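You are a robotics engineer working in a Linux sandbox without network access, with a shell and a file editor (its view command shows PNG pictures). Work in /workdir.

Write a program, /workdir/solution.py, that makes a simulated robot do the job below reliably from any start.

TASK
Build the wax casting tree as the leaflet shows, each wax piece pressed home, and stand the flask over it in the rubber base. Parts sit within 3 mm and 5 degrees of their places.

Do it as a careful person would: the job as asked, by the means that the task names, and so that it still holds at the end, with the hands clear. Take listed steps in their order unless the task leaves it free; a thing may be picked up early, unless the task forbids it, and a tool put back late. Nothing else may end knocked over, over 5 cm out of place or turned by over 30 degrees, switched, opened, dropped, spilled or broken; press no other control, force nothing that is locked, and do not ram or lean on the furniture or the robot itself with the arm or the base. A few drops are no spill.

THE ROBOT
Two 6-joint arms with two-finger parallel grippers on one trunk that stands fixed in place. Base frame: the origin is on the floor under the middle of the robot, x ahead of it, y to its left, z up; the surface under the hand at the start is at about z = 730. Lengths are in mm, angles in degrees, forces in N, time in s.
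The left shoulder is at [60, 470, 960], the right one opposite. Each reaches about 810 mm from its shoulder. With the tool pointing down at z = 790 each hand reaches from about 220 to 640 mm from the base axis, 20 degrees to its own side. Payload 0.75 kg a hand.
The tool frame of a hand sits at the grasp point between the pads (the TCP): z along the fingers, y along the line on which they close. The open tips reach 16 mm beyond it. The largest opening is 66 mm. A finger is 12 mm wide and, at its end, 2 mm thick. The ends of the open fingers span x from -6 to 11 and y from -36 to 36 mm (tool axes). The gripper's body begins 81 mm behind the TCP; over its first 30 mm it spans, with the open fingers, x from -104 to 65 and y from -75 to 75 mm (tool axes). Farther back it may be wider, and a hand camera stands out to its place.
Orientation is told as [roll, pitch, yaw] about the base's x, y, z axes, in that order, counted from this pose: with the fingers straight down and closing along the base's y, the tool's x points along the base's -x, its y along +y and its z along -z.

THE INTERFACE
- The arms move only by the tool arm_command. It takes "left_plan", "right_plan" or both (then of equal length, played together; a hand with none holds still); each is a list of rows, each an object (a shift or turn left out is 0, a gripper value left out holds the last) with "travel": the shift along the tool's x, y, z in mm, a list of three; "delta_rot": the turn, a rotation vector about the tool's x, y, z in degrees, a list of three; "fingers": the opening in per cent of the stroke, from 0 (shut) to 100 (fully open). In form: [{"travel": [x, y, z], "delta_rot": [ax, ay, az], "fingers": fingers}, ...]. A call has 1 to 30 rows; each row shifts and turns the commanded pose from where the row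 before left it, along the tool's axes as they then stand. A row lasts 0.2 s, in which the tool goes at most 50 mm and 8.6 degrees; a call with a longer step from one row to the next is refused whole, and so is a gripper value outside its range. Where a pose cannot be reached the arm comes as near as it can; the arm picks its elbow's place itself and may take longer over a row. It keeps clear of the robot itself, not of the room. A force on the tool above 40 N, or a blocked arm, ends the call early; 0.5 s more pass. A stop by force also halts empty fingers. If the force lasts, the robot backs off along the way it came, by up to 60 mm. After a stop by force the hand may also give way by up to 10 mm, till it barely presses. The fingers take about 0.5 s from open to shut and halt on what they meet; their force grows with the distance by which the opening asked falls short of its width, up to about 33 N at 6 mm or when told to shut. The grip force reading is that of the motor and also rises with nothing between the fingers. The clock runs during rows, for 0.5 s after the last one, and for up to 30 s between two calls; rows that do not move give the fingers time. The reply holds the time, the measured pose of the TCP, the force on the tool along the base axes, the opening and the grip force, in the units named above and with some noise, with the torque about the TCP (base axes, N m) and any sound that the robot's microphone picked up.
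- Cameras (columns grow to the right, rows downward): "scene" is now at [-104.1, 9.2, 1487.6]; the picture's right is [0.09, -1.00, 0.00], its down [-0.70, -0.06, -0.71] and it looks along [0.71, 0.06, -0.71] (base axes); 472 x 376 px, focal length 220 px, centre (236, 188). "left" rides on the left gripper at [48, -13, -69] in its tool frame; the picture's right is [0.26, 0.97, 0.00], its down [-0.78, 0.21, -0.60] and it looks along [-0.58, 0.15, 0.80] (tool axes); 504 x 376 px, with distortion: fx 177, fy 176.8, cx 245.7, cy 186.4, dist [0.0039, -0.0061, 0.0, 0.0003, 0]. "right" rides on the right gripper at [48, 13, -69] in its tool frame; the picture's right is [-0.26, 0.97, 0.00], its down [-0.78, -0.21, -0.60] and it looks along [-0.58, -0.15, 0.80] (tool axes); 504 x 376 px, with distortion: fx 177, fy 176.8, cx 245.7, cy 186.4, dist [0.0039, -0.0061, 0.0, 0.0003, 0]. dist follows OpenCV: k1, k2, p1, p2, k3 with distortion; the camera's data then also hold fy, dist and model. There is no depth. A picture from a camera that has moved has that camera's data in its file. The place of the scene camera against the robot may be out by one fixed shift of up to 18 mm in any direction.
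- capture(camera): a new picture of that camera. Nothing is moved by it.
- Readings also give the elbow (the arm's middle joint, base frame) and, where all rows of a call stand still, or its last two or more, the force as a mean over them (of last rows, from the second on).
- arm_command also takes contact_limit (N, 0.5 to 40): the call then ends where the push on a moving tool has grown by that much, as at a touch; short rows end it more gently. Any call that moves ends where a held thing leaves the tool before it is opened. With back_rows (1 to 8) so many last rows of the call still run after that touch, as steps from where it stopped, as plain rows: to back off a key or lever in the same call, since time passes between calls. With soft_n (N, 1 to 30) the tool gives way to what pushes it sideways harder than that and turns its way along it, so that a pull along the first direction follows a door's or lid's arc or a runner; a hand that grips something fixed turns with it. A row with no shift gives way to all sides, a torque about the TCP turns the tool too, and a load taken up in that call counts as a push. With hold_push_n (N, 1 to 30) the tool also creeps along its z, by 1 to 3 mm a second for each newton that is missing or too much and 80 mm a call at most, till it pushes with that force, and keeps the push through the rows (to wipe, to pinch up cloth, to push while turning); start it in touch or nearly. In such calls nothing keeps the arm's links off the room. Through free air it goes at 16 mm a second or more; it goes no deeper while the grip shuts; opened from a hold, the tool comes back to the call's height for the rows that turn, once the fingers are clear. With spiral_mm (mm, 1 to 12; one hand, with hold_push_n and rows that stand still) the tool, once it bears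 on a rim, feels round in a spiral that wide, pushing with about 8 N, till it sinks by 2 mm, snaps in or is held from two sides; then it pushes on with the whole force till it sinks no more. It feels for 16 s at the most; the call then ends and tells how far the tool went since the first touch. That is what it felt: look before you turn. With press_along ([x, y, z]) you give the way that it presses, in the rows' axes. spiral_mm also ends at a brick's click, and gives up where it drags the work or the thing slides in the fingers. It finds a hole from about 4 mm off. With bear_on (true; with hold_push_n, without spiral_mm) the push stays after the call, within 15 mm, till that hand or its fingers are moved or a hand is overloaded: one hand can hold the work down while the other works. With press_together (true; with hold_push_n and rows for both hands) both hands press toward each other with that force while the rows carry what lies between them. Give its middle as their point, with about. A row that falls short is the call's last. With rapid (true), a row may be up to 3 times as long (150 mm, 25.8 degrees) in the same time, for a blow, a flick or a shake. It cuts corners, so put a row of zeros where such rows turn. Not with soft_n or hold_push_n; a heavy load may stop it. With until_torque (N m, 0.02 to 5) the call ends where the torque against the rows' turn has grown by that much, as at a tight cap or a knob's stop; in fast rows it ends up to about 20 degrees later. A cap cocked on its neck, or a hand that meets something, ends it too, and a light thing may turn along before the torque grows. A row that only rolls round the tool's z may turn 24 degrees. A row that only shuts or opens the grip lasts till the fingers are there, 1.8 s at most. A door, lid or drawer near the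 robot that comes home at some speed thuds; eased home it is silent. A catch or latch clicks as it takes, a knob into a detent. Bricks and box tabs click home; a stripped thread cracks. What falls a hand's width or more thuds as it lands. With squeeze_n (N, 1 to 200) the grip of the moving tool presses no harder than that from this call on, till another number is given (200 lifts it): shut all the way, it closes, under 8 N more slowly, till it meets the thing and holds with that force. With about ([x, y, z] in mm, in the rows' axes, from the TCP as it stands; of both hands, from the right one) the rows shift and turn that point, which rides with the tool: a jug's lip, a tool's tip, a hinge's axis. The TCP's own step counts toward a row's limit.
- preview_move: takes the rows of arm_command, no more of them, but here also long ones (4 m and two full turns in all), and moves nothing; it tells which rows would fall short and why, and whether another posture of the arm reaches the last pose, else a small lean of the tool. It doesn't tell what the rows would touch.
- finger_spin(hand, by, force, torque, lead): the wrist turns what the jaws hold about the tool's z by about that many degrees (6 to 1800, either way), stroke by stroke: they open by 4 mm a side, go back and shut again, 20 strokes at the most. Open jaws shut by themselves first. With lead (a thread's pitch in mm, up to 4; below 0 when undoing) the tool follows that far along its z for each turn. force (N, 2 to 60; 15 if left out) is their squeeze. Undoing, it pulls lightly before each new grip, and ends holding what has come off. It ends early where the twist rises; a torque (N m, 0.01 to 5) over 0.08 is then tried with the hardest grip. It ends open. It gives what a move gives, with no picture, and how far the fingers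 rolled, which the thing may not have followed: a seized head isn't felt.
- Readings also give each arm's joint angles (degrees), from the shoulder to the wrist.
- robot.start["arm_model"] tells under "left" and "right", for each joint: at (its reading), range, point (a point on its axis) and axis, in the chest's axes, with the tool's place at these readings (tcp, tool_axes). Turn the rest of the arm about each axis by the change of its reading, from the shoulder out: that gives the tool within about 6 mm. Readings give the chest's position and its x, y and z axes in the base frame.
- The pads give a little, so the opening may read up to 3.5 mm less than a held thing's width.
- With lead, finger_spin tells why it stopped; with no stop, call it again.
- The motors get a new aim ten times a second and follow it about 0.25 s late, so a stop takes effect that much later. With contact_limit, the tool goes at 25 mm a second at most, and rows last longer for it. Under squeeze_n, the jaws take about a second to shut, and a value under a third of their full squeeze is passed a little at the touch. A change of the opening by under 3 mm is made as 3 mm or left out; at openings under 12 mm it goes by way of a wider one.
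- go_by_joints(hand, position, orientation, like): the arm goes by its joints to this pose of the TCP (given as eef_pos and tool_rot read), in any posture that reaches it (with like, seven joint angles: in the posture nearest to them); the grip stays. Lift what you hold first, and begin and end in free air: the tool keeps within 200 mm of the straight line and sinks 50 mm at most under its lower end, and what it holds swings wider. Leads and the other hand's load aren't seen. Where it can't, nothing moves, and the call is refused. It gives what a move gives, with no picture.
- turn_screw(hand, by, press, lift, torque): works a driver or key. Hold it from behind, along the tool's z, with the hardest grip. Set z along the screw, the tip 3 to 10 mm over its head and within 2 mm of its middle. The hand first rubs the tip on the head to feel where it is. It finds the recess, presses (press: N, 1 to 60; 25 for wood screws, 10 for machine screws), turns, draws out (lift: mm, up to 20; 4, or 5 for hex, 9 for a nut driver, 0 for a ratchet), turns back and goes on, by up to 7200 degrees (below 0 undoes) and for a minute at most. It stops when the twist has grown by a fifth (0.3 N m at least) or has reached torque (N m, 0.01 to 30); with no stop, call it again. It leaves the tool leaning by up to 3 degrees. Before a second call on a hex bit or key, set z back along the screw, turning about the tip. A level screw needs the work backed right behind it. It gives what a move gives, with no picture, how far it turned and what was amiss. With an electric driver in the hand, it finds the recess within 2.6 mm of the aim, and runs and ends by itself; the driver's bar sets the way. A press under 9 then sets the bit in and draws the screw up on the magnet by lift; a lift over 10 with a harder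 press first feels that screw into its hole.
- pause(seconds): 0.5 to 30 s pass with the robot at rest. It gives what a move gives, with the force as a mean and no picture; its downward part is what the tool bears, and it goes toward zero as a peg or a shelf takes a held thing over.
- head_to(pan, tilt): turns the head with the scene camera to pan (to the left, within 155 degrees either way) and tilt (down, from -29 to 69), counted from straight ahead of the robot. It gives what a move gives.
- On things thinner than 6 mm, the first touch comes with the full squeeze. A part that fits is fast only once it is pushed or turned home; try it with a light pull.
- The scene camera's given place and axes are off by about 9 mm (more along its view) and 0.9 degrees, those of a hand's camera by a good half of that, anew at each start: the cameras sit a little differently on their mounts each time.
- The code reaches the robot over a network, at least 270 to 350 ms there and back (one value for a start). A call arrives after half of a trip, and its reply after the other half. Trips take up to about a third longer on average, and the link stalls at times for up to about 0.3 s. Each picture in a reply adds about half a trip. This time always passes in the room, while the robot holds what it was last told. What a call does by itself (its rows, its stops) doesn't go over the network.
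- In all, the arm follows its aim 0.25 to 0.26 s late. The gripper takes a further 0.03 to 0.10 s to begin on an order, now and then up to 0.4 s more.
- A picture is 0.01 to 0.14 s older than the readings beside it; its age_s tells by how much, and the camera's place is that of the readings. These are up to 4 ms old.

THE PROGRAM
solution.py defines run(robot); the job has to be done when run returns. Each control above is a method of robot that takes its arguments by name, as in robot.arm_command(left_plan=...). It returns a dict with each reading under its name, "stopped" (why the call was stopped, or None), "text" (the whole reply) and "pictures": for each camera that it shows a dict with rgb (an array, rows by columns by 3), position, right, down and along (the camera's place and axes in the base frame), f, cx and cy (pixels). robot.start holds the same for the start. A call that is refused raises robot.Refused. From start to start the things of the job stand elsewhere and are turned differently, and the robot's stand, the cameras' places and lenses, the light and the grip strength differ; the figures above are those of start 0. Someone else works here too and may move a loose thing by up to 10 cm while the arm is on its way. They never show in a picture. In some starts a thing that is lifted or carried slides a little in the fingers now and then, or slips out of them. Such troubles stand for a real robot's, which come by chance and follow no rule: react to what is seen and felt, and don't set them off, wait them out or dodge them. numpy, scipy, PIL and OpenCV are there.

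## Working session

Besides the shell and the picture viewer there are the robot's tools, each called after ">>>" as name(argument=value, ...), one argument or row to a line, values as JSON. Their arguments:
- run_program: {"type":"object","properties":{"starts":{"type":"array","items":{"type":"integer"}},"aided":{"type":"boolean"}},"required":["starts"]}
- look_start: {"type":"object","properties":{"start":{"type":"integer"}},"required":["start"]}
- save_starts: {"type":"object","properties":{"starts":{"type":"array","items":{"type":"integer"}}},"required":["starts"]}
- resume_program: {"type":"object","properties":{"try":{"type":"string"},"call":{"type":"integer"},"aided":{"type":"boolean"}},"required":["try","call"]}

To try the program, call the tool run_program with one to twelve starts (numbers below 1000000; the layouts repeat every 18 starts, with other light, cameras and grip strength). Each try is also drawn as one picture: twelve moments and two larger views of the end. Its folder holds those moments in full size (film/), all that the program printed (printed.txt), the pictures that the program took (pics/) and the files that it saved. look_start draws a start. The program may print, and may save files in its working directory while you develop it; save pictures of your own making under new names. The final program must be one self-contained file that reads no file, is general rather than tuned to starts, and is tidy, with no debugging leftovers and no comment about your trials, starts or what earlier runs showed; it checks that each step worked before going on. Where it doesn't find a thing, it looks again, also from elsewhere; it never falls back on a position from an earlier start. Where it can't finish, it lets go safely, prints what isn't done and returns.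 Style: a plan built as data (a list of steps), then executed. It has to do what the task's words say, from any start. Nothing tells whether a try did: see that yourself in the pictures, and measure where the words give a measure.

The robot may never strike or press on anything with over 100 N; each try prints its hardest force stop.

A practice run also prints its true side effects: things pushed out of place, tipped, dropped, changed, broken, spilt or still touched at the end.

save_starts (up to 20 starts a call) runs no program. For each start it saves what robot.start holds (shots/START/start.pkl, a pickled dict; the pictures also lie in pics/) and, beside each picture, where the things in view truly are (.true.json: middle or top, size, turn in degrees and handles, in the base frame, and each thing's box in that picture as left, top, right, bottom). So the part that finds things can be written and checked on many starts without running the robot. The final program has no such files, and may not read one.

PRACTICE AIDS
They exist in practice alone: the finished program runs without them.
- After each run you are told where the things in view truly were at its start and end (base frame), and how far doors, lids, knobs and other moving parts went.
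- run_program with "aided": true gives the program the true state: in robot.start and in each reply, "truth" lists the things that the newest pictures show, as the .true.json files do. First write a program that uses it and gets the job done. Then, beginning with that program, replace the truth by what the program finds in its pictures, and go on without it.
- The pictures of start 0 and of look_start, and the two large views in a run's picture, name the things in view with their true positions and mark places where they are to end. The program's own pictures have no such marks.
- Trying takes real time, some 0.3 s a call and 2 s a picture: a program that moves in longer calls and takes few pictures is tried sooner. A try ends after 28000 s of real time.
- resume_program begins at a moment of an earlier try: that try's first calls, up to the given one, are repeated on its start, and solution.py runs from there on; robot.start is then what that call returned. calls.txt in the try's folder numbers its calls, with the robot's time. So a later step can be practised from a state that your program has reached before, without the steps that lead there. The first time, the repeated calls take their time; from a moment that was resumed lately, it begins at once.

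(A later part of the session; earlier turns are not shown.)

```bash
cd /workdir; ls; cat o1.txt | tail -20; cat o2.txt | tail -30; cat t41b.py; cat t40.py
```

```text
ba.py
cfg.py
chg.pkl
dev.py
e1.py
e10.py
e11.py
e12.py
e13.py
e14.py
e15.py
e16.py
e17.py
e18.py
e19.py
e2.py
e20.py
e21.py
e22.py
e3.py
e4.py
e5.py
e6.py
e7.py
e8.py
e9.py
ed.py
env.py
fake.py
fing.pkl
fits12.pkl
fits30.pkl
insp_t.pkl
insp_y.pkl
kin.py
kit0.py
lib0.py
lib1.py
mk.sh
o1.txt
o2.txt
outl.pkl
p.py
pics
replay.py
runs
sf.py
shots
show.py
sol_032.py
solution.py
src
src_024
src_025
src_026
src_031
src_035
src_038
st
start0
t1.pkl
t1.py
t10.py
t100.py
t101.py
t102.py
t103.py
t104.py
t105.py
t106.py
t107.py
t108.py
t109.py
t11.py
t110.py
t111.py
t112.py
t113.py
t114.py
t115.py
t116.py
t117.py
t118.py
t119.py
t12.py
t120.py
t121.py
t122.py
t13.py
t14.py
t15.py
t16.py
t17.py
t18.py
t19.py
t2.pkl
t2.py
t20.py
t21.py
t22.py
t23.py
t24.py
t25.py
t3.py
t30.py
t31.py
t32.py
t33.py
t34.py
t35.py
t36.py
t4.py
t40.py
t41.py
t41b.py
t42.py
t42b.py
t43.py
t44.py
t45.py
t46.py
t47.py
t48.py
t49.py
t5.py
t50.py
t51.py
t52.py
t53.py
t54.py
t55.py
t56.py
t57.py
t58.py
t59.py
t6.py
t60.py
t61.py
t62.py
t63.py
t64.py
t65.py
t66.py
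t67.py
t68.py
t69.py
t7.py
t70.py
t71.py
t72.py
t73.py
t74.py
t75.py
t76.py
t77.py
t8.py
t80.py
t81.py
t82.py
t83.py
t84.py
t85.py
t86.py
t87.py
t87b.py
t88.py
t89.py
t9.py
t90.py
t91.py
t92.py
t93.py
t94.py
t95.py
t96.py
t97.py
t98.py
t99.py
tools.py
unused.py
v
vis.py
x1.py
x10.py
x11.py
x12.py
x13.py
x2.py
x3.py
x4.py
x5.py
x6.py
x7.py
x8.py
x9.py
xf.py
xk.py
xk_old.py
xs.py
xt.py
yaws.py
0 cpu 29 sim 803 calls 230 pics 126 Lred t35 s49 b56 o183; TURN 0; Lring t42 s45 b43 o172; Lring t42 s46 b46 o228; Lring t42 s39 b40 o164; Lring t42 s40 b43 o146; Lgreen t35 s39 b47 o189; Lleaf t42 s36 b44 o160; Lleaf t42 s42 b48 o167; Lleaf t42 s38 b49 o171; Lleaf t42 s33 b45 o148; Lfan t37 s36 b49 o157; TURN 0; Rflask t40 s45 b38 o241
   routes 48 none 4 straight 19 random 8
1 cpu 23 sim 916 calls 263 pics 152 Rred t35 s53 b78 o264; TURN 0; Lring t42 s58 b42 o163; Lring t42 s58 b44 o169; Lring t42 s50 b35 o135; Lring t42 s49 b38 o155; Rgreen t35 s37 b57 o178; Lleaf t42 s49 b42 o159; Lleaf t42 s56 b49 o150; Lleaf t42 s49 b45 o163; Lleaf t42 s44 b40 o136; Lfan t37 s50 b50 o142; TURN 0; Rflask t20 s37 b61 o264
   routes 50 none 5 straight 13 random 2
4 cpu 31 sim 932 calls 251 pics 131 Rred t35 s50 b67 o264; TURN 0; Rring t22 s44 b55 o219; Rring t42 s46 b55 o205; Rring t42 s38 b49 o242; Rring t42 s41 b53 o235; Rgreen t35 s33 b42 o167; Rleaf t42 s41 b57 o185; Rleaf t42 s35 b53 o142; Rleaf t52 s35 b58 o168; Lleaf t42 s40 b35 RELAY o144; Rleaf t42 s39 b59 o210; Rfan t47 k-25 s36 b58 o182; TURN 0; Rflask t20 s28 b47 o228
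   routes 63 none 10 straight 20 random 2
Trying again: the ring cannot be taken to its place.
Traceback (most recent call last):
  File "/workdir/t41b.py", line 13, in <module>
    stat.clear();trial(int(n));print('   routes',len(stat),'none',sum(s[0]==0 for s in stat),'straight',sum(s[0]==2 for s in stat),'random',sum(s[1]>1 for s in stat))
                 ~~~~~^^^^^^^^
  File "/workdir/t40.py", line 35, in trial
    act(W,*args)
    ~~~^^^^^^^^^
  File "<string>", line 2134, in fill
  File "<string>", line 2122, in find_missing
  File "<string>", line 1446, in find
  File "<string>", line 1431, in lookouts
  File "<string>", line 1253, in __init__
AttributeError: 'NoneType' object has no attribute 'world'
from t40 import *
import t40
R=Room.route;stat=[]
def route(s,a,b,p):
    n=[0];c=R(s,a,b,p)
    if c:
        path=np.vstack([np.linspace(x,y,12) for x,y in zip(c,c[1:])]);rnd=any(abs(np.delete(x-y,1)).max()>1e-6 for x,y in list(zip(c,c[1:]))[:1]+list(zip(c,c[1:]))[-1:]) and len(c)>2
        stat.append((len(c),sum(abs(np.delete(x-y,1)).max()>1e-6 for x,y in zip(c,c[1:])),p))
    else: stat.append((0,0,p))
    return c
Room.route=route
for n in sys.argv[1:]:
    stat.clear();trial(int(n));print('   routes',len(stat),'none',sum(s[0]==0 for s in stat),'straight',sum(s[0]==2 for s in stat),'random',sum(s[1]>1 for s in stat))
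from fake import *
import fake,env
LAY={0:((470,70),(-103,-5,-173),(96,-51,56),(18,-157)),1:((420,-80),(-130,-103,120,28),(-51,-270,89),(42,-158)),3:((420,-80),(-70,-114,-6),(-80,-340,102,54),(74,-167)),4:((520,-180),(46,-295,86),(50,-144,179),(-174,9)),5:((470,70),(-80,-260,90,38),(-172,-56,86),(11,-299)),6:((570,20),(31,-131,17),(-128,48,78),(39,-280)),7:((570,-30),(-174,-216,-170),(-162,15,-52),(-3,-260)),8:((470,-30),(-156,-174,-125),(-173,-10,145),(9,-221)),9:((470,-80),(-161,-273,-53),(-156,-28,178),(-5,-239)),10:((470,20),(-202,-150,38,38),(-109,14,130),(30,-285)),11:((520,-130),(-46,-290,52),(61,-235,-1),(-158,19)),12:((470,-30),(-137,29,-168),(-19,-321,-56),(-6,-177)),13:((420,20),(-120,-277,146,28),(40,-308,161),(31,-133)),14:((420,-30),(-121,-203,-68),(-116,-11,33),(69,-280)),15:((470,-130),(-29,-240,153),(107,-80,137),(-133,-20)),16:((470,-80),(102,37,-169),(-136,-284,-116),(-11,-285)),17:((470,20),(-127,-351,-129,38),(-85,-199,-81),(13,-303))}
G=env.__dict__;G['FLASK_WEIGHT']=0
def fit(s,wanted,scene,rng,needed=()):
    for b in wanted: b.support,b.samples,b.footing=.8,100,1
    return True
View.fit=fit
def trial(n,verbose=True):
    r=Fake(n);W=World(r);b,red,green,fl=LAY[n];W.board.T=shift(*b,739)
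    for body,p in((W.red,red),(W.green,green),(W.flask,(*fl,0))):
        T=spin(p[2])@spin(p[3] if len(p)>3 else 0,unit(np.array([1,1.,0])) if body is W.red else EX);body.T=shift(p[0],p[1],-carry(T,body.shape.corners)[:,2].min()-(9 if p[0]<-190 or p[1]<-335 else 0))@T
    W.things=[W.board,W.base]+[x for v in W.stock.values() for x in v];W.fixtures+=[W.body(k,W.board,np.eye(4)) for k in('table','leaflet')]
    cur={};log=[]
    def wrap_(name,f):
        o=G[name];G[name]=lambda *a,**k:f(o,*a,**k);return o
    def shut(o,arm,body,grip): r.width=lambda h:grip.width;return o(arm,body,grip)
    def ins(o,world,m):
        cur['m']=m;g=m.grip;q=m.arm.exact(m.seat.world()@m.attitude@g.hold)
        log.append('%s%s t%d%s s%.0f b%.0f%s'%(m.arm.name[0].upper(),m.body.name,angle_between(-g.hold[:3,2],EZ)+.5,' k%d'%g.askew if g.askew else ' EDGE' if g.width>15 else '',q[1],q[4],' RELAY' if m.seat.parent is W.board else ''));return o(world,m)
    def obs(o,world,arm,seat):
        ok=o(world,arm,seat);log[-1]+=' o%d'%np.linalg.norm(world.other(arm).camera.position-seat.world()[:3,3]) if ok else ' NOOBS';return ok
    def ent(o,m):
        if m.seat.snaps: return o(m)
        m.arm.slide(m.goal(0))
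    old={k:wrap_(k,f) for k,f in(('enter',ent),('shut_on',shut),('insert',ins),('post_observer',obs))}
    def after(h):
        m=cur.get('m')
        if m and m.arm.held and m.arm.name==h:
            T=r.K[h].forward(r.q[h])@m.body.T;p=carry(inverse(m.seat.world()),T[:3,3])
            if p[2]<1 and np.hypot(*p[:2])<15: return 'snap'
    r.after=after;t0=time.time();clear_hands(W)
    try:
        for what,act,args in make_plan(W)[2:]:
            act(W,*args)
            if act in (G['take_stance'],G['turn_tree']): log.append('TURN %.0f'%heading(W.base.T))
    except Trouble as e:
        log.append('FAIL '+what+': '+str(e))
    G.update(old);print(n,'cpu %.0f sim %.0f calls %d pics %d'%(time.time()-t0,r.t,r.calls,r.pics),'; '.join(log),flush=True)
if __name__=='__main__':
    for n in sys.argv[1:]: trial(int(n))
```

```bash
cd /workdir; wc src/*; cat src/i_grasp* src/j_handle* src/k_job*
```

```text
   224   1077   8637 src/a_geometry.py
    88    703   5025 src/b_models.py
    94    424   3525 src/c_belief.py
   238   1722  14152 src/d_vision.py
   346   2145  17643 src/e_arm.py
    71    401   3410 src/f_world.py
   178   1164   9194 src/g_motion.py
   237   1542  12936 src/h_search.py
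   313   2220  15811 src/i_grasp.py
   316   1628  13132 src/j_handle.py
   100    457   4124 src/k_job.py
  2205  13483 107589 total
# ------------------------------------------------------------------------------------ planning

class Grip:
    """A way to hold a thing. Its frame lies between the pads, with y along the closing line and z up.

    aligns: how truly the pads line the thing up, in degrees about the frame's axes.
    askew: how far the thing turns in its rack to suit the pads. low: the tips rest on the board.
    """

    def __init__(self, frame, tilt, width, opening, cost, aligns, askew=0, bite=5, low=False, roll=0):
        self.frame, self.width, self.opening, self.cost = frame, width, opening, cost
        self.aligns, self.askew, self.low = np.array(aligns), askew, low
        self.hold = frame @ lean(0, tilt, roll) @ shift(-3, 0, bite - 16)
        self.take = spin(askew) @ self.hold


def face_grips(height, width, stiff=False):
    """Grips on the faces of a flat piece; a stiff one does not quite line up with the pads."""
    return [Grip(spin(side) @ shift(z=height), tilt, width, 22 + abs(askew) / 4,
                 abs(tilt - 42) / 5 + abs(askew) / 4 + 30 * bool(stiff and askew),
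                 (1, 50, 50 if stiff and not askew else 1), askew)
            for side, tilt, askew in box((-90, 90), range(22, 63, 5), (0, -9, 9, -17, 17, -25, 25))]


def edge_grips(height, width):
    return [Grip(spin(side) @ shift(z=height), tilt, width, width + 14, 8 + abs(tilt - 42) / 5, (50, 50, 50))
            for side, tilt in box((0, 180), range(22, 73, 5))]


def low_grips(name, tilts):
    """Grips on the edges of a flat piece that lies on the board."""
    height, width, lying = EDGES[name]
    return [Grip(spin(side) @ shift(lying - 5 - abs(90 - tilt) / 20, 0, height), tilt, width, width + 12,
                 abs(tilt - np.median(tilts)) / 3, (50, 50, 50), low=True, roll=roll)
            for side, tilt, roll in box((0, 180), tilts, (0, 180))]


def trunk_grips(height, width):
    return [Grip(spin(side) @ shift(z=height), tilt, width, 30, abs(tilt - 35) / 5, (1, 50, 50))
            for side, tilt in box(range(0, 360, 15), range(5, 70, 10))]


def wall_grips(radius, top, width):
    return [Grip(spin(angle) @ shift(radius, 0, top - 9 + tilt / 12) @ spin(side), tilt, width, 28,
                 abs(tilt - 20) / 5, (4, 50, 50), bite=9)
            for angle, side, tilt in box(range(0, 360, 15), (-90, 90), (0, 10, 20, 30, 40, 48, 55))]


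def cup_grips(cups, top):
    return [Grip(shift(x, y, top - 4) @ spin(side), tilt, 10.2, 22, 10, (1, 50, 50))
            for x, y in cups for side, tilt in box(range(0, 360, 15), range(65, 140, 15))]


# Where a flat piece is widest, how wide it is there, and how high its edges lie when it is on its side.
EDGES = {"ring": (25, 21.6, 3.3), "leaf": (26.5, 16.2, 2.5), "fan": (35.5, 20.8, 2.3)}
GRIPS = {"ring": face_grips(31, 6.7), "leaf": face_grips(30, 3.8, stiff=True), "fan": face_grips(32, 3.8, stiff=True),
         "red": trunk_grips(39, 12.2), "green": trunk_grips(47, 11),
         "flask": wall_grips(FLASK_RADIUS - 1, FLASK_HEIGHT, 2.8)}
GRIPS |= {name: GRIPS[name] + edge_grips(*EDGES[name][:2]) + low_grips(name, range(46, 65, 4)) for name in RACKS}
# These grips only serve to set a thing down in a handier way.
ROUGH_GRIPS = {"red": cup_grips(RED_CUPS, RED_CUP_TOP), "green": cup_grips(GREEN_CUPS, GREEN_CUP_TOP), "flask": [],
               **{name: low_grips(name, range(66, 115, 8)) for name in RACKS}}
# How a thing is set down on the bare board: how far it leans, and how it is turned about its own axis.
RESTS = {"red": (48, 45), "green": (56, 0), "flask": (0, 0), **{name: (90, 0) for name in RACKS}}
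HANDY_YAWS = (265, 285, 305)
SQUARE, FLAT = spins(0, 90, 180, 270), spins(0, 180)


class Seat:
    """A place for a thing: its frame, the attitudes that the thing may take in it, and how it goes in.

    depth: how far it sinks in; 0 on the bare board. rise: the height it is brought in at.
    play: how far off it may seem once it is in.
    """

    def __init__(self, parent, T, attitudes, depth=PEG, rise=PEG + HOVER, play=2.5, snaps=True):
        self.parent, self.T, self.attitudes, self.play = parent, T, attitudes, play
        self.depth, self.rise, self.snaps, self.filled = depth, rise, snaps, False

    def world(self):
        return self.parent.world() @ self.T


class Move:
    """An arm takes a thing by a grip to a seat, where it stands in one of the seat's attitudes."""

    def __init__(self, arm, body, grip, seat, attitude):
        self.arm, self.body, self.grip, self.seat, self.attitude = arm, body, grip, seat, attitude
        self.bias = np.zeros(3)

    def goal(self, rise):
        """The tool's pose with the held thing so far above its seat.

        High up, the thing may lean towards the arm to spare that a full stretch.
        """
        foot, hold = self.seat.world() @ shift(z=rise), self.attitude @ inverse(self.body.T)
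        axis = unit(np.cross(foot[:3, 3] - self.arm.kinematics.shoulder, EZ)) @ foot[:3, :3]
        angles = np.linspace(0, np.clip((rise - PEG - HOVER) / 9, 0, 14), 8)
        poses = np.array([foot @ spin(angle, axis) @ hold for angle in angles])
        return poses[np.argmin(strain(self.arm.angles_for(poses)) + angles / 10)]

    def miss(self):
        """How far the foot of the thing is beside and above its seat."""
        x, y, z = carry(inverse(self.seat.world()), self.body.position)
        return np.hypot(x, y), z


def strain(q):
    """How awkward postures are: stretched out, with a straight wrist or near a joint's stop."""
    over = [(q[..., 1] - 52) / 4, (30 - q[..., 4]) / 6, (np.abs(q[..., 3]) - 110) / 15, (np.abs(q[..., 5]) - 130) / 15,
            (q[..., 4] - 105) / 6, (52 - q[..., 2]) / 7]
    return np.nan_to_num((np.maximum(over, 0) ** 2).sum(0), nan=np.inf)


def reach_cost(arm, poses, rises):
    """The strain of tool poses and of the places straight above them."""
    costs = [strain(arm.angles_for(shift(z=rise) @ poses.reshape(-1, 4, 4))) for rise in rises]
    return np.max(costs, axis=0).reshape(poses.shape[:-2])


def raised(T, rise):
    """A tool pose drawn back upwards in the plane between the fingers."""
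    return shift(*rise * unit(EZ - T[2, 1] * T[:3, 1])) @ T


def headroom(world, arm, body, gap, T):
    """The least clearance of the hand on its way down to a tool pose."""
    room = Room(world, arm, gap, spare=[body], alone=True)
    return min(room.at(q, 8) for q in arm.angles_for(np.array([raised(T, rise) for rise in (0, 12, HOVER)])))


def pick_headroom(world, arm, body, grip):
    """The least clearance of the open hand on its way to a grip; that to the thing itself counts double."""
    T = body.world() @ grip.take
    room = headroom(world, arm, body, grip.opening, raised(T, 7 * grip.low))
    for q in arm.angles_for(np.array([raised(T, rise) for rise in (0, 8, 16)])) if room > 0 else ():
        points, radii = arm.balls(q, grip.opening)
        room = min(room, 2 * body.shape.clearance(carry(inverse(body.world()), points), radii, 8))
    return room


def crowding(clearance):
    return np.inf if clearance < 2 else 40 / clearance - 5


def by_cost(option):
    return option[0]


def cheapest(costs, extra):
    """The index with the least sum of a known cost and an extra one that is dear to work out."""
    best = np.inf, None
    for tried, i in enumerate(np.argsort(costs, axis=None)):
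        index = np.unravel_index(i, costs.shape)
        if costs[index] >= best[0] or best[1] and tried > 300:
            break
        best = min(best, (costs[index] + extra(*index), index), key=by_cost)
    return best


def slant(body):
    return angle_between(body.world()[:3, 2], EZ)


def plan_move(world, arm, body, seat):
    """The best way for an arm to take a thing to a seat, with its cost."""
    upright = slant(body) < 30
    grips = [grip for grip in GRIPS[body.name] + ROUGH_GRIPS[body.name] * (not seat.depth)
             if (upright or not grip.askew) and not (grip.low and (upright or seat.snaps))]
    takes = body.world() @ np.array([grip.take for grip in grips])
    costs = reach_cost(arm, takes, (0, HOVER)) / 2 + [grip.cost for grip in grips] + (takes[:, 2, 1] / 0.2) ** 2
    grips, costs = list(itertools.compress(grips, costs < 100)), costs[costs < 100]
    if not grips:
        return np.inf, None
    places = seat.world() @ seat.attitudes @ np.array([[grip.hold] for grip in grips])
    costs = costs[:, None] + reach_cost(arm, places, (0, min(seat.rise, 80)))
    picking = functools.cache(lambda i: crowding(pick_headroom(world, arm, body, grips[i])))
    cost, index = cheapest(costs, lambda i, j: picking(i) if picking(i) == np.inf else
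                           picking(i) + crowding(headroom(world, arm, body, grips[i].width + 9, places[i, j])))
    return cost, index and Move(arm, body, grips[index[0]], seat, seat.attitudes[index[1]])


def neighbours(world, body):
    """The middles on the board and the radii of all things but one."""
    others = [thing for thing in world.things if thing not in (body, world.board)]
    middles = carry(inverse(world.board.world()), [thing.middle for thing in others])[:, :2]
    return middles, np.array([thing.shape.half[1] for thing in others])


def stands(world, body):
    """The free holes on the board where a wax part can be stood for a new grip."""
    middles, radii = neighbours(world, body)
    if body.name in RACKS:
        yaws = (0, -20, 20) if slant(body) < 30 else (0, -20, 20, -45, 45, 90)
        holes, attitudes = itertools.chain(*RACKS.values(), PUCKS), FLAT
    else:
        holes, yaws, attitudes = [] if body is world.flask else PUCKS, (0,), SQUARE
    return [Seat(world.board, shift(x, y, RACK_TOP - PEG) @ spin(yaw), attitudes, snaps=False) for x, y in holes
            if (cdist([(x, y)], middles) > radii + body.shape.half[1] + 3).all() for yaw in yaws]


def clearings(world, body, yaws=range(0, 360, 30)):
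    """Some of the roomiest spots on the bare board, where a thing can be set down with its top towards the yaws."""
    tilt, turn_ = RESTS[body.name]
    rest = spin(tilt, EY) @ spin(turn_)
    corners = carry(rest, body.shape.corners)
    rest = shift(-corners[:, 0].mean(), 0, 3 - corners[:, 2].min()) @ rest
    attitudes = (spins(*yaws)[:, None] @ rest @ SQUARE).reshape(-1, 4, 4)
    middles, radii = neighbours(world, body)
    spots = box(range(-120, 90, 20), range(-270, 70, 20))
    spots = spots[cdist(spots, PUCKS).min(1) > body.shape.half[1] + 25]
    room = (cdist(spots, middles) - radii).min(1) + world.rng.uniform(0, 70, len(spots))
    roomiest = spots[np.argsort(-room)[::3][:8]]
    return [Seat(world.board, shift(x, y), attitudes, depth=0, snaps=False) for x, y in roomiest]


def plan_relay(world, arms, body, seat):
    """The best move of a wax part to a stand from which one of the arms can take it on to its seat."""
    best, home = (np.inf, None), body.T
    for stand in stands(world, body):
        body.T = stand.T
        onward = min(plan_move(world, arm, body, seat)[0] for arm in arms)
        body.T = home
        for arm in world.arms if onward < best[0] else ():
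            cost, move = plan_move(world, arm, body, stand)
            best = min(best, (cost + onward, move), key=by_cost)
    return best


def plan_stow(world, arm, seats):
    """The best move of the held thing to one of the seats, or None."""
    moves = [Move(arm, arm.held, arm.move.grip, seat, attitude) for seat in seats for attitude in seat.attitudes]
    goals = np.reshape([move.seat.world() @ move.attitude @ inverse(arm.held.T) for move in moves], (-1, 4, 4))
    room = lambda i: crowding(headroom(world, arm, arm.held, arm.gap + 10, goals[i]))
    index = moves and cheapest(reach_cost(arm, goals, (0, PEG + HOVER)), room)[1]
    return moves[index[0]] if index else None


def plan_rescue(world, body, seat):
    """A move that sets a thing down in a handier way, or clears another one out of its way; or None."""
    def urgency(thing):
        if thing is body:
            return 0 if slant(body) > 70 else 100
        return cdist([thing.middle[:2]], [body.middle[:2], seat.world()[:2, 3]]).min() - thing.shape.half[1]

    loose = [thing for thing in world.things if thing is body or thing.name in LOOSE and not thing.placed]
    for thing in sorted((thing for thing in loose if urgency(thing) <= 100), key=urgency):
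        for spot in clearings(world, thing, HANDY_YAWS):
            cost, move = min((plan_move(world, arm, thing, spot) for arm in world.arms), key=by_cost)
            if cost < 60:
                return move
    return None


def plan_step(world, name, seats):
    """The next move towards filling one of the seats with a thing of the given kind."""
    bodies = [body for body in world.stock[name] if not body.placed]
    seats, arms = [seat for seat in seats if not seat.filled], world.arms
    if name in RACKS:
        arms, side = [world.builder], np.sign(world.builder.kinematics.shoulder[1])
        bodies.sort(key=lambda body: -side * body.position[1])
        seats.sort(key=lambda seat: side * seat.T[1, 3])
    for body in bodies:
        cost, move = min((plan_move(world, arm, body, seats[0]) for arm in arms), key=by_cost)
        if cost > 25:
            detour, relay = plan_relay(world, arms, body, seats[0])
            move = relay if detour + 15 < cost else move
        if move:
            return move
    move = plan_rescue(world, bodies[0], seats[0])
    if not move:
        raise Lost(bodies[0], "cannot be taken to its place")
    return move


def arc(world, angle, count):
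    """The movements that turn the base through an angle in so many steps, and leave it level in its ring."""
    start, goal = world.base.world(), world.board.world() @ spin(heading(world.base.T) + angle)
    return np.array([between(start, goal, share) @ inverse(start) for share in np.linspace(0, 1, count + 1)])


def plan_turn(world, handle, angle):
    """The arm and the grip that take a part of the tree farthest through an angle, and the angle that is left."""
    grips = [grip for grip in GRIPS[handle.name] if not (grip.askew or grip.low)]
    for share in (1, 0.85, 0.7, 0.55):
        poses = np.array([arc(world, share * angle + 4 * np.sign(angle), 3) @ handle.world() @ grip.hold
                          for grip in grips])
        costs = np.array([reach_cost(arm, poses, (0, HOVER)).max(1) for arm in world.arms])
        room = lambda i, j: min(headroom(world, world.arms[i], handle, grips[j].opening, T) for T in poses[j])
        index = cheapest(costs + [grip.cost for grip in grips], lambda i, j: crowding(room(i, j)))[1]
        if index:
< truncated lines 304-375 >
...grip.opening)
        raise
    if grip.low:
        arm.press(goal(-1), carry(goal(0), pinch), 2)


def shut_on(arm, body, grip):
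    arm.grip(0, rest=5)
    if abs(arm.gap - grip.width) > 1.5 + 0.1 * grip.width:
        withdraw(arm, grip.opening)
        raise Lost(body)


def withdraw(arm, gap, rise=HOVER + 10):
    arm.grip(gap, rest=4)
    arm.slide(raised(arm.tool.world(), rise), 6)


def pick(world, move):
    arm, body, grip = move.arm, move.body, move.grip
    reach_for(world, arm, body, grip)
    shut_on(arm, body, grip)
    body.T = body.T @ spin(grip.askew)
    body.attach(arm.tool)
    arm.move, arm.weight = move, FLASK_WEIGHT * (body is world.flask)
    turning = 6 if grip.aligns[2] < 5 else 0.6 if body.name in RACKS else 2
    body.loosen(spread((0.7, 2, 0.5), (3, 2, turning)), grip.frame)
    body.pin(inverse(grip.hold), spread((50, 0.25, 50), grip.aligns), grip.frame)
    arm.slide(shift(z=HOVER) @ arm.tool.world(), 4)
    check_hold(arm)
    study(world, arm, [arm])


def study(world, arm, eyes, slack=1.0):
    """Finds anew how the thing sits in the fingers, allowing for ever larger slides."""
    body, grip, views = arm.held, arm.move.grip.frame, [(eye, eye.view()) for eye in eyes]
    for sweep, mm, degrees in ((False, 1.2 * slack, 4 * slack), (True, 1.2, 4), (False, 5, 15)):
        if sweep and body is not world.flask:
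            slides = grip @ SLIDE_POSES @ inverse(grip)
            scores = sum(view.scan(body, [body], world.scene(eye), body.world() @ slides) for eye, view in views)
            body.T = body.T @ slides[np.argmax(scores - 0.0005 * np.abs(SLIDES).sum(1))]
        body.loosen(spread((mm, 0.2, mm), (0.4, degrees, 0.1 if body.name in RACKS else degrees / 3)), grip)
        found, clear = False, True
        for eye, view in views:
            found |= world.fit(view, eye, [body])
            clear &= body.samples < 40 or body.support > body.least + 0.1 and body.footing > 0.45
        if found and clear:
            return
    if not found and body is not world.flask:
        raise Lost(body)


def post_observer(world, arm, seat):
    """Takes the free hand's camera to where it sees best how the held thing leans between the fingers."""
    mouth, size = carry(seat.world(), seat.depth * EZ), arm.held.shape.radius
    across = arm.tool.world()[:3, 1]

    def doubt(eyes):
        rays = (eyes - mouth)[:, None] / 130
        square = (rays ** 2).sum(-1, keepdims=True)
        sureness = (np.eye(3) - rays * rays.transpose(0, 2, 1) / square) / square + np.outer(across, across)
        return np.sqrt(np.diagonal(np.linalg.inv(sureness + 0.02 * np.eye(3)), axis1=1, axis2=2) @ [1, 1, 0.5]) / 2

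    heights, ignored = ([1, 60, 120], world.things) if arm.held is world.flask else ([1, 10, 22], [arm.held])
    points = mouth + np.vstack([np.outer(heights, EZ), np.c_[circle(3.5, 4)[1:], np.full(4, heights[1] / 2)]])
    return watch(world, world.other(arm), points, (50 + 1.5 * size, 330), doubt, ignored=ignored)


def lower(world, move, eyes):
    """Feels a peg down to the mouth of its seat; tells whether it got there in line."""
    arm, seat = move.arm, move.seat
    arm.slide(move.goal(seat.depth + 9), 4, relax=False)
    study(world, arm, eyes, 0.3)
    for _ in range(14):
        error = carry(seat.world(), seat.depth * EZ) - arm.held.position
        height, aside = -error[2], np.hypot(*error[:2])
        if height < 0.2:
            return aside < 2
        error[2] = np.clip(-1 - height, -2.5, 0) if aside < 0.7 + 0.2 * height else np.clip(2 - height, -2, 1)
        arm.nudge(arm.held.position, error, np.array([1, 1, 0.7]))
        check_hold(arm)
        if height > 2:
            arm.trim()
    return height < 1.5


def hook_in(world, move, eyes):
    """Lowers the flask over the tree, tilts its far edge into the rim, draws it against that and rights it.

    The arm's bias is learnt on the long way down; a second try starts just above the rim.
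    """
    arm, seat = move.arm, move.seat
    way, start = unit((arm.held.middle - arm.tool.position) * [1, 1, 0]), move.miss()[1]
    for height, tilt, aside in FLASK_WAY[FLASK_WAY[:, 0] < max(start - 10, 23)]:
        foot = carry(seat.world(), height * EZ)
        tip = shift(*foot + aside * way - move.bias) @ spin(tilt, np.cross(EZ, way)) @ shift(*-foot)
        arm.slide(tip @ move.goal(height), 4 if height > 40 else 2, relax=False)
        check_hold(arm)
        if height > seat.depth and start > 50:
            study(world, arm, eyes, 0.3)
            move.bias += 0.6 * (arm.held.position - carry(seat.world(), height * EZ) - aside * way)
    return True


def snapped(world):
    return any("snap" in sound for sound in world.sounds)


def enter(move):
    """Wiggles the thing down into its seat with a light push."""
    for force, sway in ((4, 2.5), (4, 3.5), (5, 4)):
        move.arm.press(move.goal(move.miss()[1] - 2), move.body.position, force, sway)
        check_hold(move.arm)
        aside, height = move.miss()
        if height < 2.5 or aside > move.seat.play + 0.5:
            return


def press_home(world, move):
    """Presses ever harder, as long as the thing stays in line, until it snaps."""
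    for force in range(8, 25, 4):
        aside, height = move.miss()
        if snapped(world) or aside > 4.5 or height < -3.5:
            return
        move.arm.press(move.goal(height - 0.7), move.body.position, force)
        check_hold(move.arm)


def sink(world, move, eyes):
    """Works a thing home from the mouth of its seat, looking after each push; tells whether it got there."""
    world.sounds, down = [], False
    for push in range(4):
        if down:
            press_home(world, move)
        else:
            enter(move)
        move.arm.slacken()
        world.base.loosen(spread((0.3, 0.3, 0), (0, 0, 0.7)))
        if snapped(world):
            return True
        study(world, move.arm, eyes)
        aside, height = move.miss()
        if aside > move.seat.play or not -3 < height < move.seat.depth - 3:
            return False
        if height < 2 and not move.seat.snaps:
            return True
        down = move.seat.snaps and (height < 2.5 or push > 0)
    return False


def back_off(move):
    """Lifts the held thing if it is in its seat or just over it."""
    aside, height = move.miss()
    if aside < 15 and height < move.seat.rise - 15:
        arm, rise = move.arm, move.seat.rise
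        arm.slide(move.goal(rise) if arm.weight else shift(z=rise - height) @ arm.tool.world(), 4)


def insert(world, move):
    """Takes the held thing to its seat and presses it home."""
    arm, body, seat = move.arm, move.body, move.seat
    approach = hook_in if body is world.flask else lower
    back_off(move)
    travel(world, arm, arm.exact(move.goal(seat.rise)))
    eyes = [world.other(arm), arm] if post_observer(world, arm, seat) else [arm]
    for attempt in range(3):
        study(world, arm, eyes)
        if headroom(world, arm, body, arm.gap, move.goal(0)) < attempt - 1.5:
            raise Trouble(f"the {body.name} sits askew in the fingers")
        if approach(world, move, eyes) and sink(world, move, eyes):
            return
        arm.slide(shift(z=seat.depth + 14 - move.miss()[1]) @ arm.tool.world(), 4)
    raise Trouble(f"the {body.name} does not go in")


def let_go(arm, parent):
    if arm.weight:
        arm.weight = 0
        arm.slacken()
    arm.held.attach(parent)
    arm.move = None


def release(world, move):
    """Lets go of a thing in its seat, and looks whether it stays there."""
    arm, body, seat = move.arm, move.body, move.seat
    let_go(arm, seat.parent)
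    turn_ = wrap(heading(inverse(seat.T) @ body.T), 90 if body in (world.red, world.green) else 360)
    body.reset(seat.parent, seat.T @ spin(turn_), spread(0.2 if seat.snaps else 0.7, (0.5, 0.5, 1)))
    seat.filled = body.placed = seat.snaps
    withdraw(arm, arm.gap + 10)
    confirm(world, arm, body)
    if np.abs(move.miss()).max() > 2.5:
        raise Trouble(f"the {body.name} is not in its seat")
    seat.filled, body.placed = True, seat.parent is not world.board


def set_down(world, move):
    """Leaves the held thing on the bare board; how it has come to rest is still to be seen."""
    arm, body = move.arm, move.body
    travel(world, arm, arm.exact(move.goal(move.seat.rise)))
    arm.slide(move.goal(0), 3)
    let_go(arm, world.board)
    withdraw(arm, arm.gap + 10)
    forget(world, body)


def forget(world, body):
    """Takes the hands clear of a thing whose place is in doubt, and strikes it off the known things."""
    with contextlib.suppress(Trouble):
        clear_hands(world)
    world.things = [thing for thing in world.things if thing is not body]


def deliver(world, move):
    if move.seat.depth:
        insert(world, move)
        release(world, move)
    else:
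        set_down(world, move)


def put_away(world, arm, places=(stands, clearings)):
    """Frees a hand: what it holds goes into a hole of the board if it can, or else onto the bare board."""
    for seats in places:
        with contextlib.suppress(Trouble):
            if arm.held:
                back_off(arm.move)
                move = plan_stow(world, arm, seats(world, arm.held))
                if move:
                    arm.move = move
                    deliver(world, move)
    if arm.held:
        raise Trouble(f"the {arm.held.name} cannot be put down")


def swing(world, arm, angle):
    """Takes a hand that grips the tree round the base's axis, and looks how far the tree has followed."""
    base, start = world.base, arm.tool.world()
    arm.follow([arm.exact(T @ start) for T in arc(world, angle, 3 + int(abs(angle) / 2))[1:]], relax=False)
    base.T = base.T @ spin(0.8 * heading(arm.tool.world() @ inverse(start)))
    base.loosen(spread((0.5, 0.5, 0), (0, 0, 4)))
    world.board.loosen(spread((1, 1, 0), (0, 0, 0.3)))
    world.fit(arm.view(), arm)


def turn_tree(world, handle, angle, tolerance):
    """Turns the tree with its base, by its topmost part, until it stands at an angle to the board."""
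    missing = lambda: angle - heading(inverse(world.board.world()) @ world.red.world())
    for _ in range(4):
        if abs(missing()) < tolerance and world.base.T[2, 3] < 1.5:
            return
        arm, grip, rest = plan_turn(world, handle, missing())
        reach_for(world, arm, handle, grip)
        shut_on(arm, handle, grip)
        with contextlib.suppress(Trouble):
            for _ in range(3):
                if abs(missing() - rest) > tolerance / 2 or world.base.T[2, 3] > 1.5:
                    swing(world, arm, missing() - rest)
        arm.slacken()
        withdraw(arm, grip.opening)
        world.base.loosen(spread((0.3, 0.3, 0), (0, 0, 1.5)))
        world.fit(arm.view(), arm)
    if abs(missing()) > 2 * tolerance:
        raise Trouble("the tree does not turn")


# ----------------------------------------------------------------------------------------- job

def write_off(world, body):
    """Forgets the place of a thing that was moved or has slipped; what is left in the fingers is set down."""
    for arm in world.arms:
        if arm.held is body and arm.gap > 1.2:
            put_away(world, arm, [clearings])
        elif arm.held is body:
            let_go(arm, world.board)
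            world.things.remove(body)
    forget(world, body)


def find_missing(world):
    for body in itertools.chain(*reversed(world.stock.values())):
        if not body.placed and (body not in world.things or body.name in LOOSE and body.misses >= 2):
            find(world, body)


def fill(world, name, seats):
    """Fills each of the seats with a thing of the given kind.

    After a setback the step is tried again; after two in a row the thing is gripped or sought anew.
    """
    move, setbacks = None, 0
    for _ in range(8 + 3 * len(seats)):
        try:
            if not (move and move.arm.held):
                find_missing(world)
                move = plan_step(world, name, seats)
                pick(world, move)
            deliver(world, move.arm.move)
            setbacks = 0
        except Trouble as trouble:
            setbacks += 1
            if setbacks > 6:
                raise
            print(f"Trying again: {trouble}.")
            if isinstance(trouble, Lost) and not trouble.body.placed:
                write_off(world, trouble.body)
            elif setbacks % 2 == 0 and move and move.arm.held:
                put_away(world, move.arm)
            elif setbacks % 2 == 0 and move and not move.body.placed:
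                write_off(world, move.body)
        if all(seat.filled for seat in seats):
            return
    raise Trouble("too many setbacks")


def take_stance(world):
    world.builder, angle = plan_stance(world)
    turn_tree(world, world.red, angle, 5)


def give_up(world):
    """Puts down what the hands hold, if need be where it is, and takes them clear."""
    for arm in world.arms:
        with contextlib.suppress(Trouble):
            if arm.held:
                put_away(world, arm)
        with contextlib.suppress(Trouble):
            if arm.held:
                let_go(arm, world.board)
                withdraw(arm, arm.gap + 10)
    with contextlib.suppress(Trouble):
        clear_hands(world)


def make_plan(world):
    """The leaflet's steps, as (what, action, arguments)."""
    trunk = lambda parent, top: [Seat(parent, shift(z=top - PEG), SQUARE)]
    cups = lambda parent, places, top: [Seat(parent, shift(x, y, top - PEG), FLAT) for x, y in places]
    any_way = spins(*range(0, 360, 15))
    rim = [Seat(world.base, shift(z=BASE_FLOOR), any_way, BASE_RIM - BASE_FLOOR, rise=165, play=5, snaps=False)]
    return [
        ("find the board", find_board, ()),
        ("find the tiers and the flask", find_missing, ()),
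        ("press the red tier into the base", fill, ("red", trunk(world.base, BOSS_TOP))),
        ("bring the cups within reach", take_stance, ()),
        ("press the rings into the red cups", fill, ("ring", cups(world.red, RED_CUPS, RED_CUP_TOP))),
        ("press the green tier into the red one", fill, ("green", trunk(world.red, RED_TOP))),
        ("press the leaves into the green cups", fill, ("leaf", cups(world.green, GREEN_CUPS, GREEN_CUP_TOP))),
        ("press the fan into the top", fill, ("fan", cups(world.green, [(0, 0)], GREEN_TOP))),
        ("leave the tree square to the board", turn_tree, (world.stock["fan"][0], 0, 2.5)),
        ("stand the flask in the base", fill, ("flask", rim)),
        ("take the hands clear", clear_hands, ()),
    ]


def run(robot):
    world = World(robot)
    plan = make_plan(world)
    for number, (what, action, arguments) in enumerate(plan):
        try:
            action(world, *arguments)
        except (Trouble, ValueError) as trouble:
            print(f"Giving up: {trouble}. Not done: " + "; ".join(step[0] for step in plan[number:]) + ".")
            give_up(world)
            return
        print(f"Done: {what}.")
```

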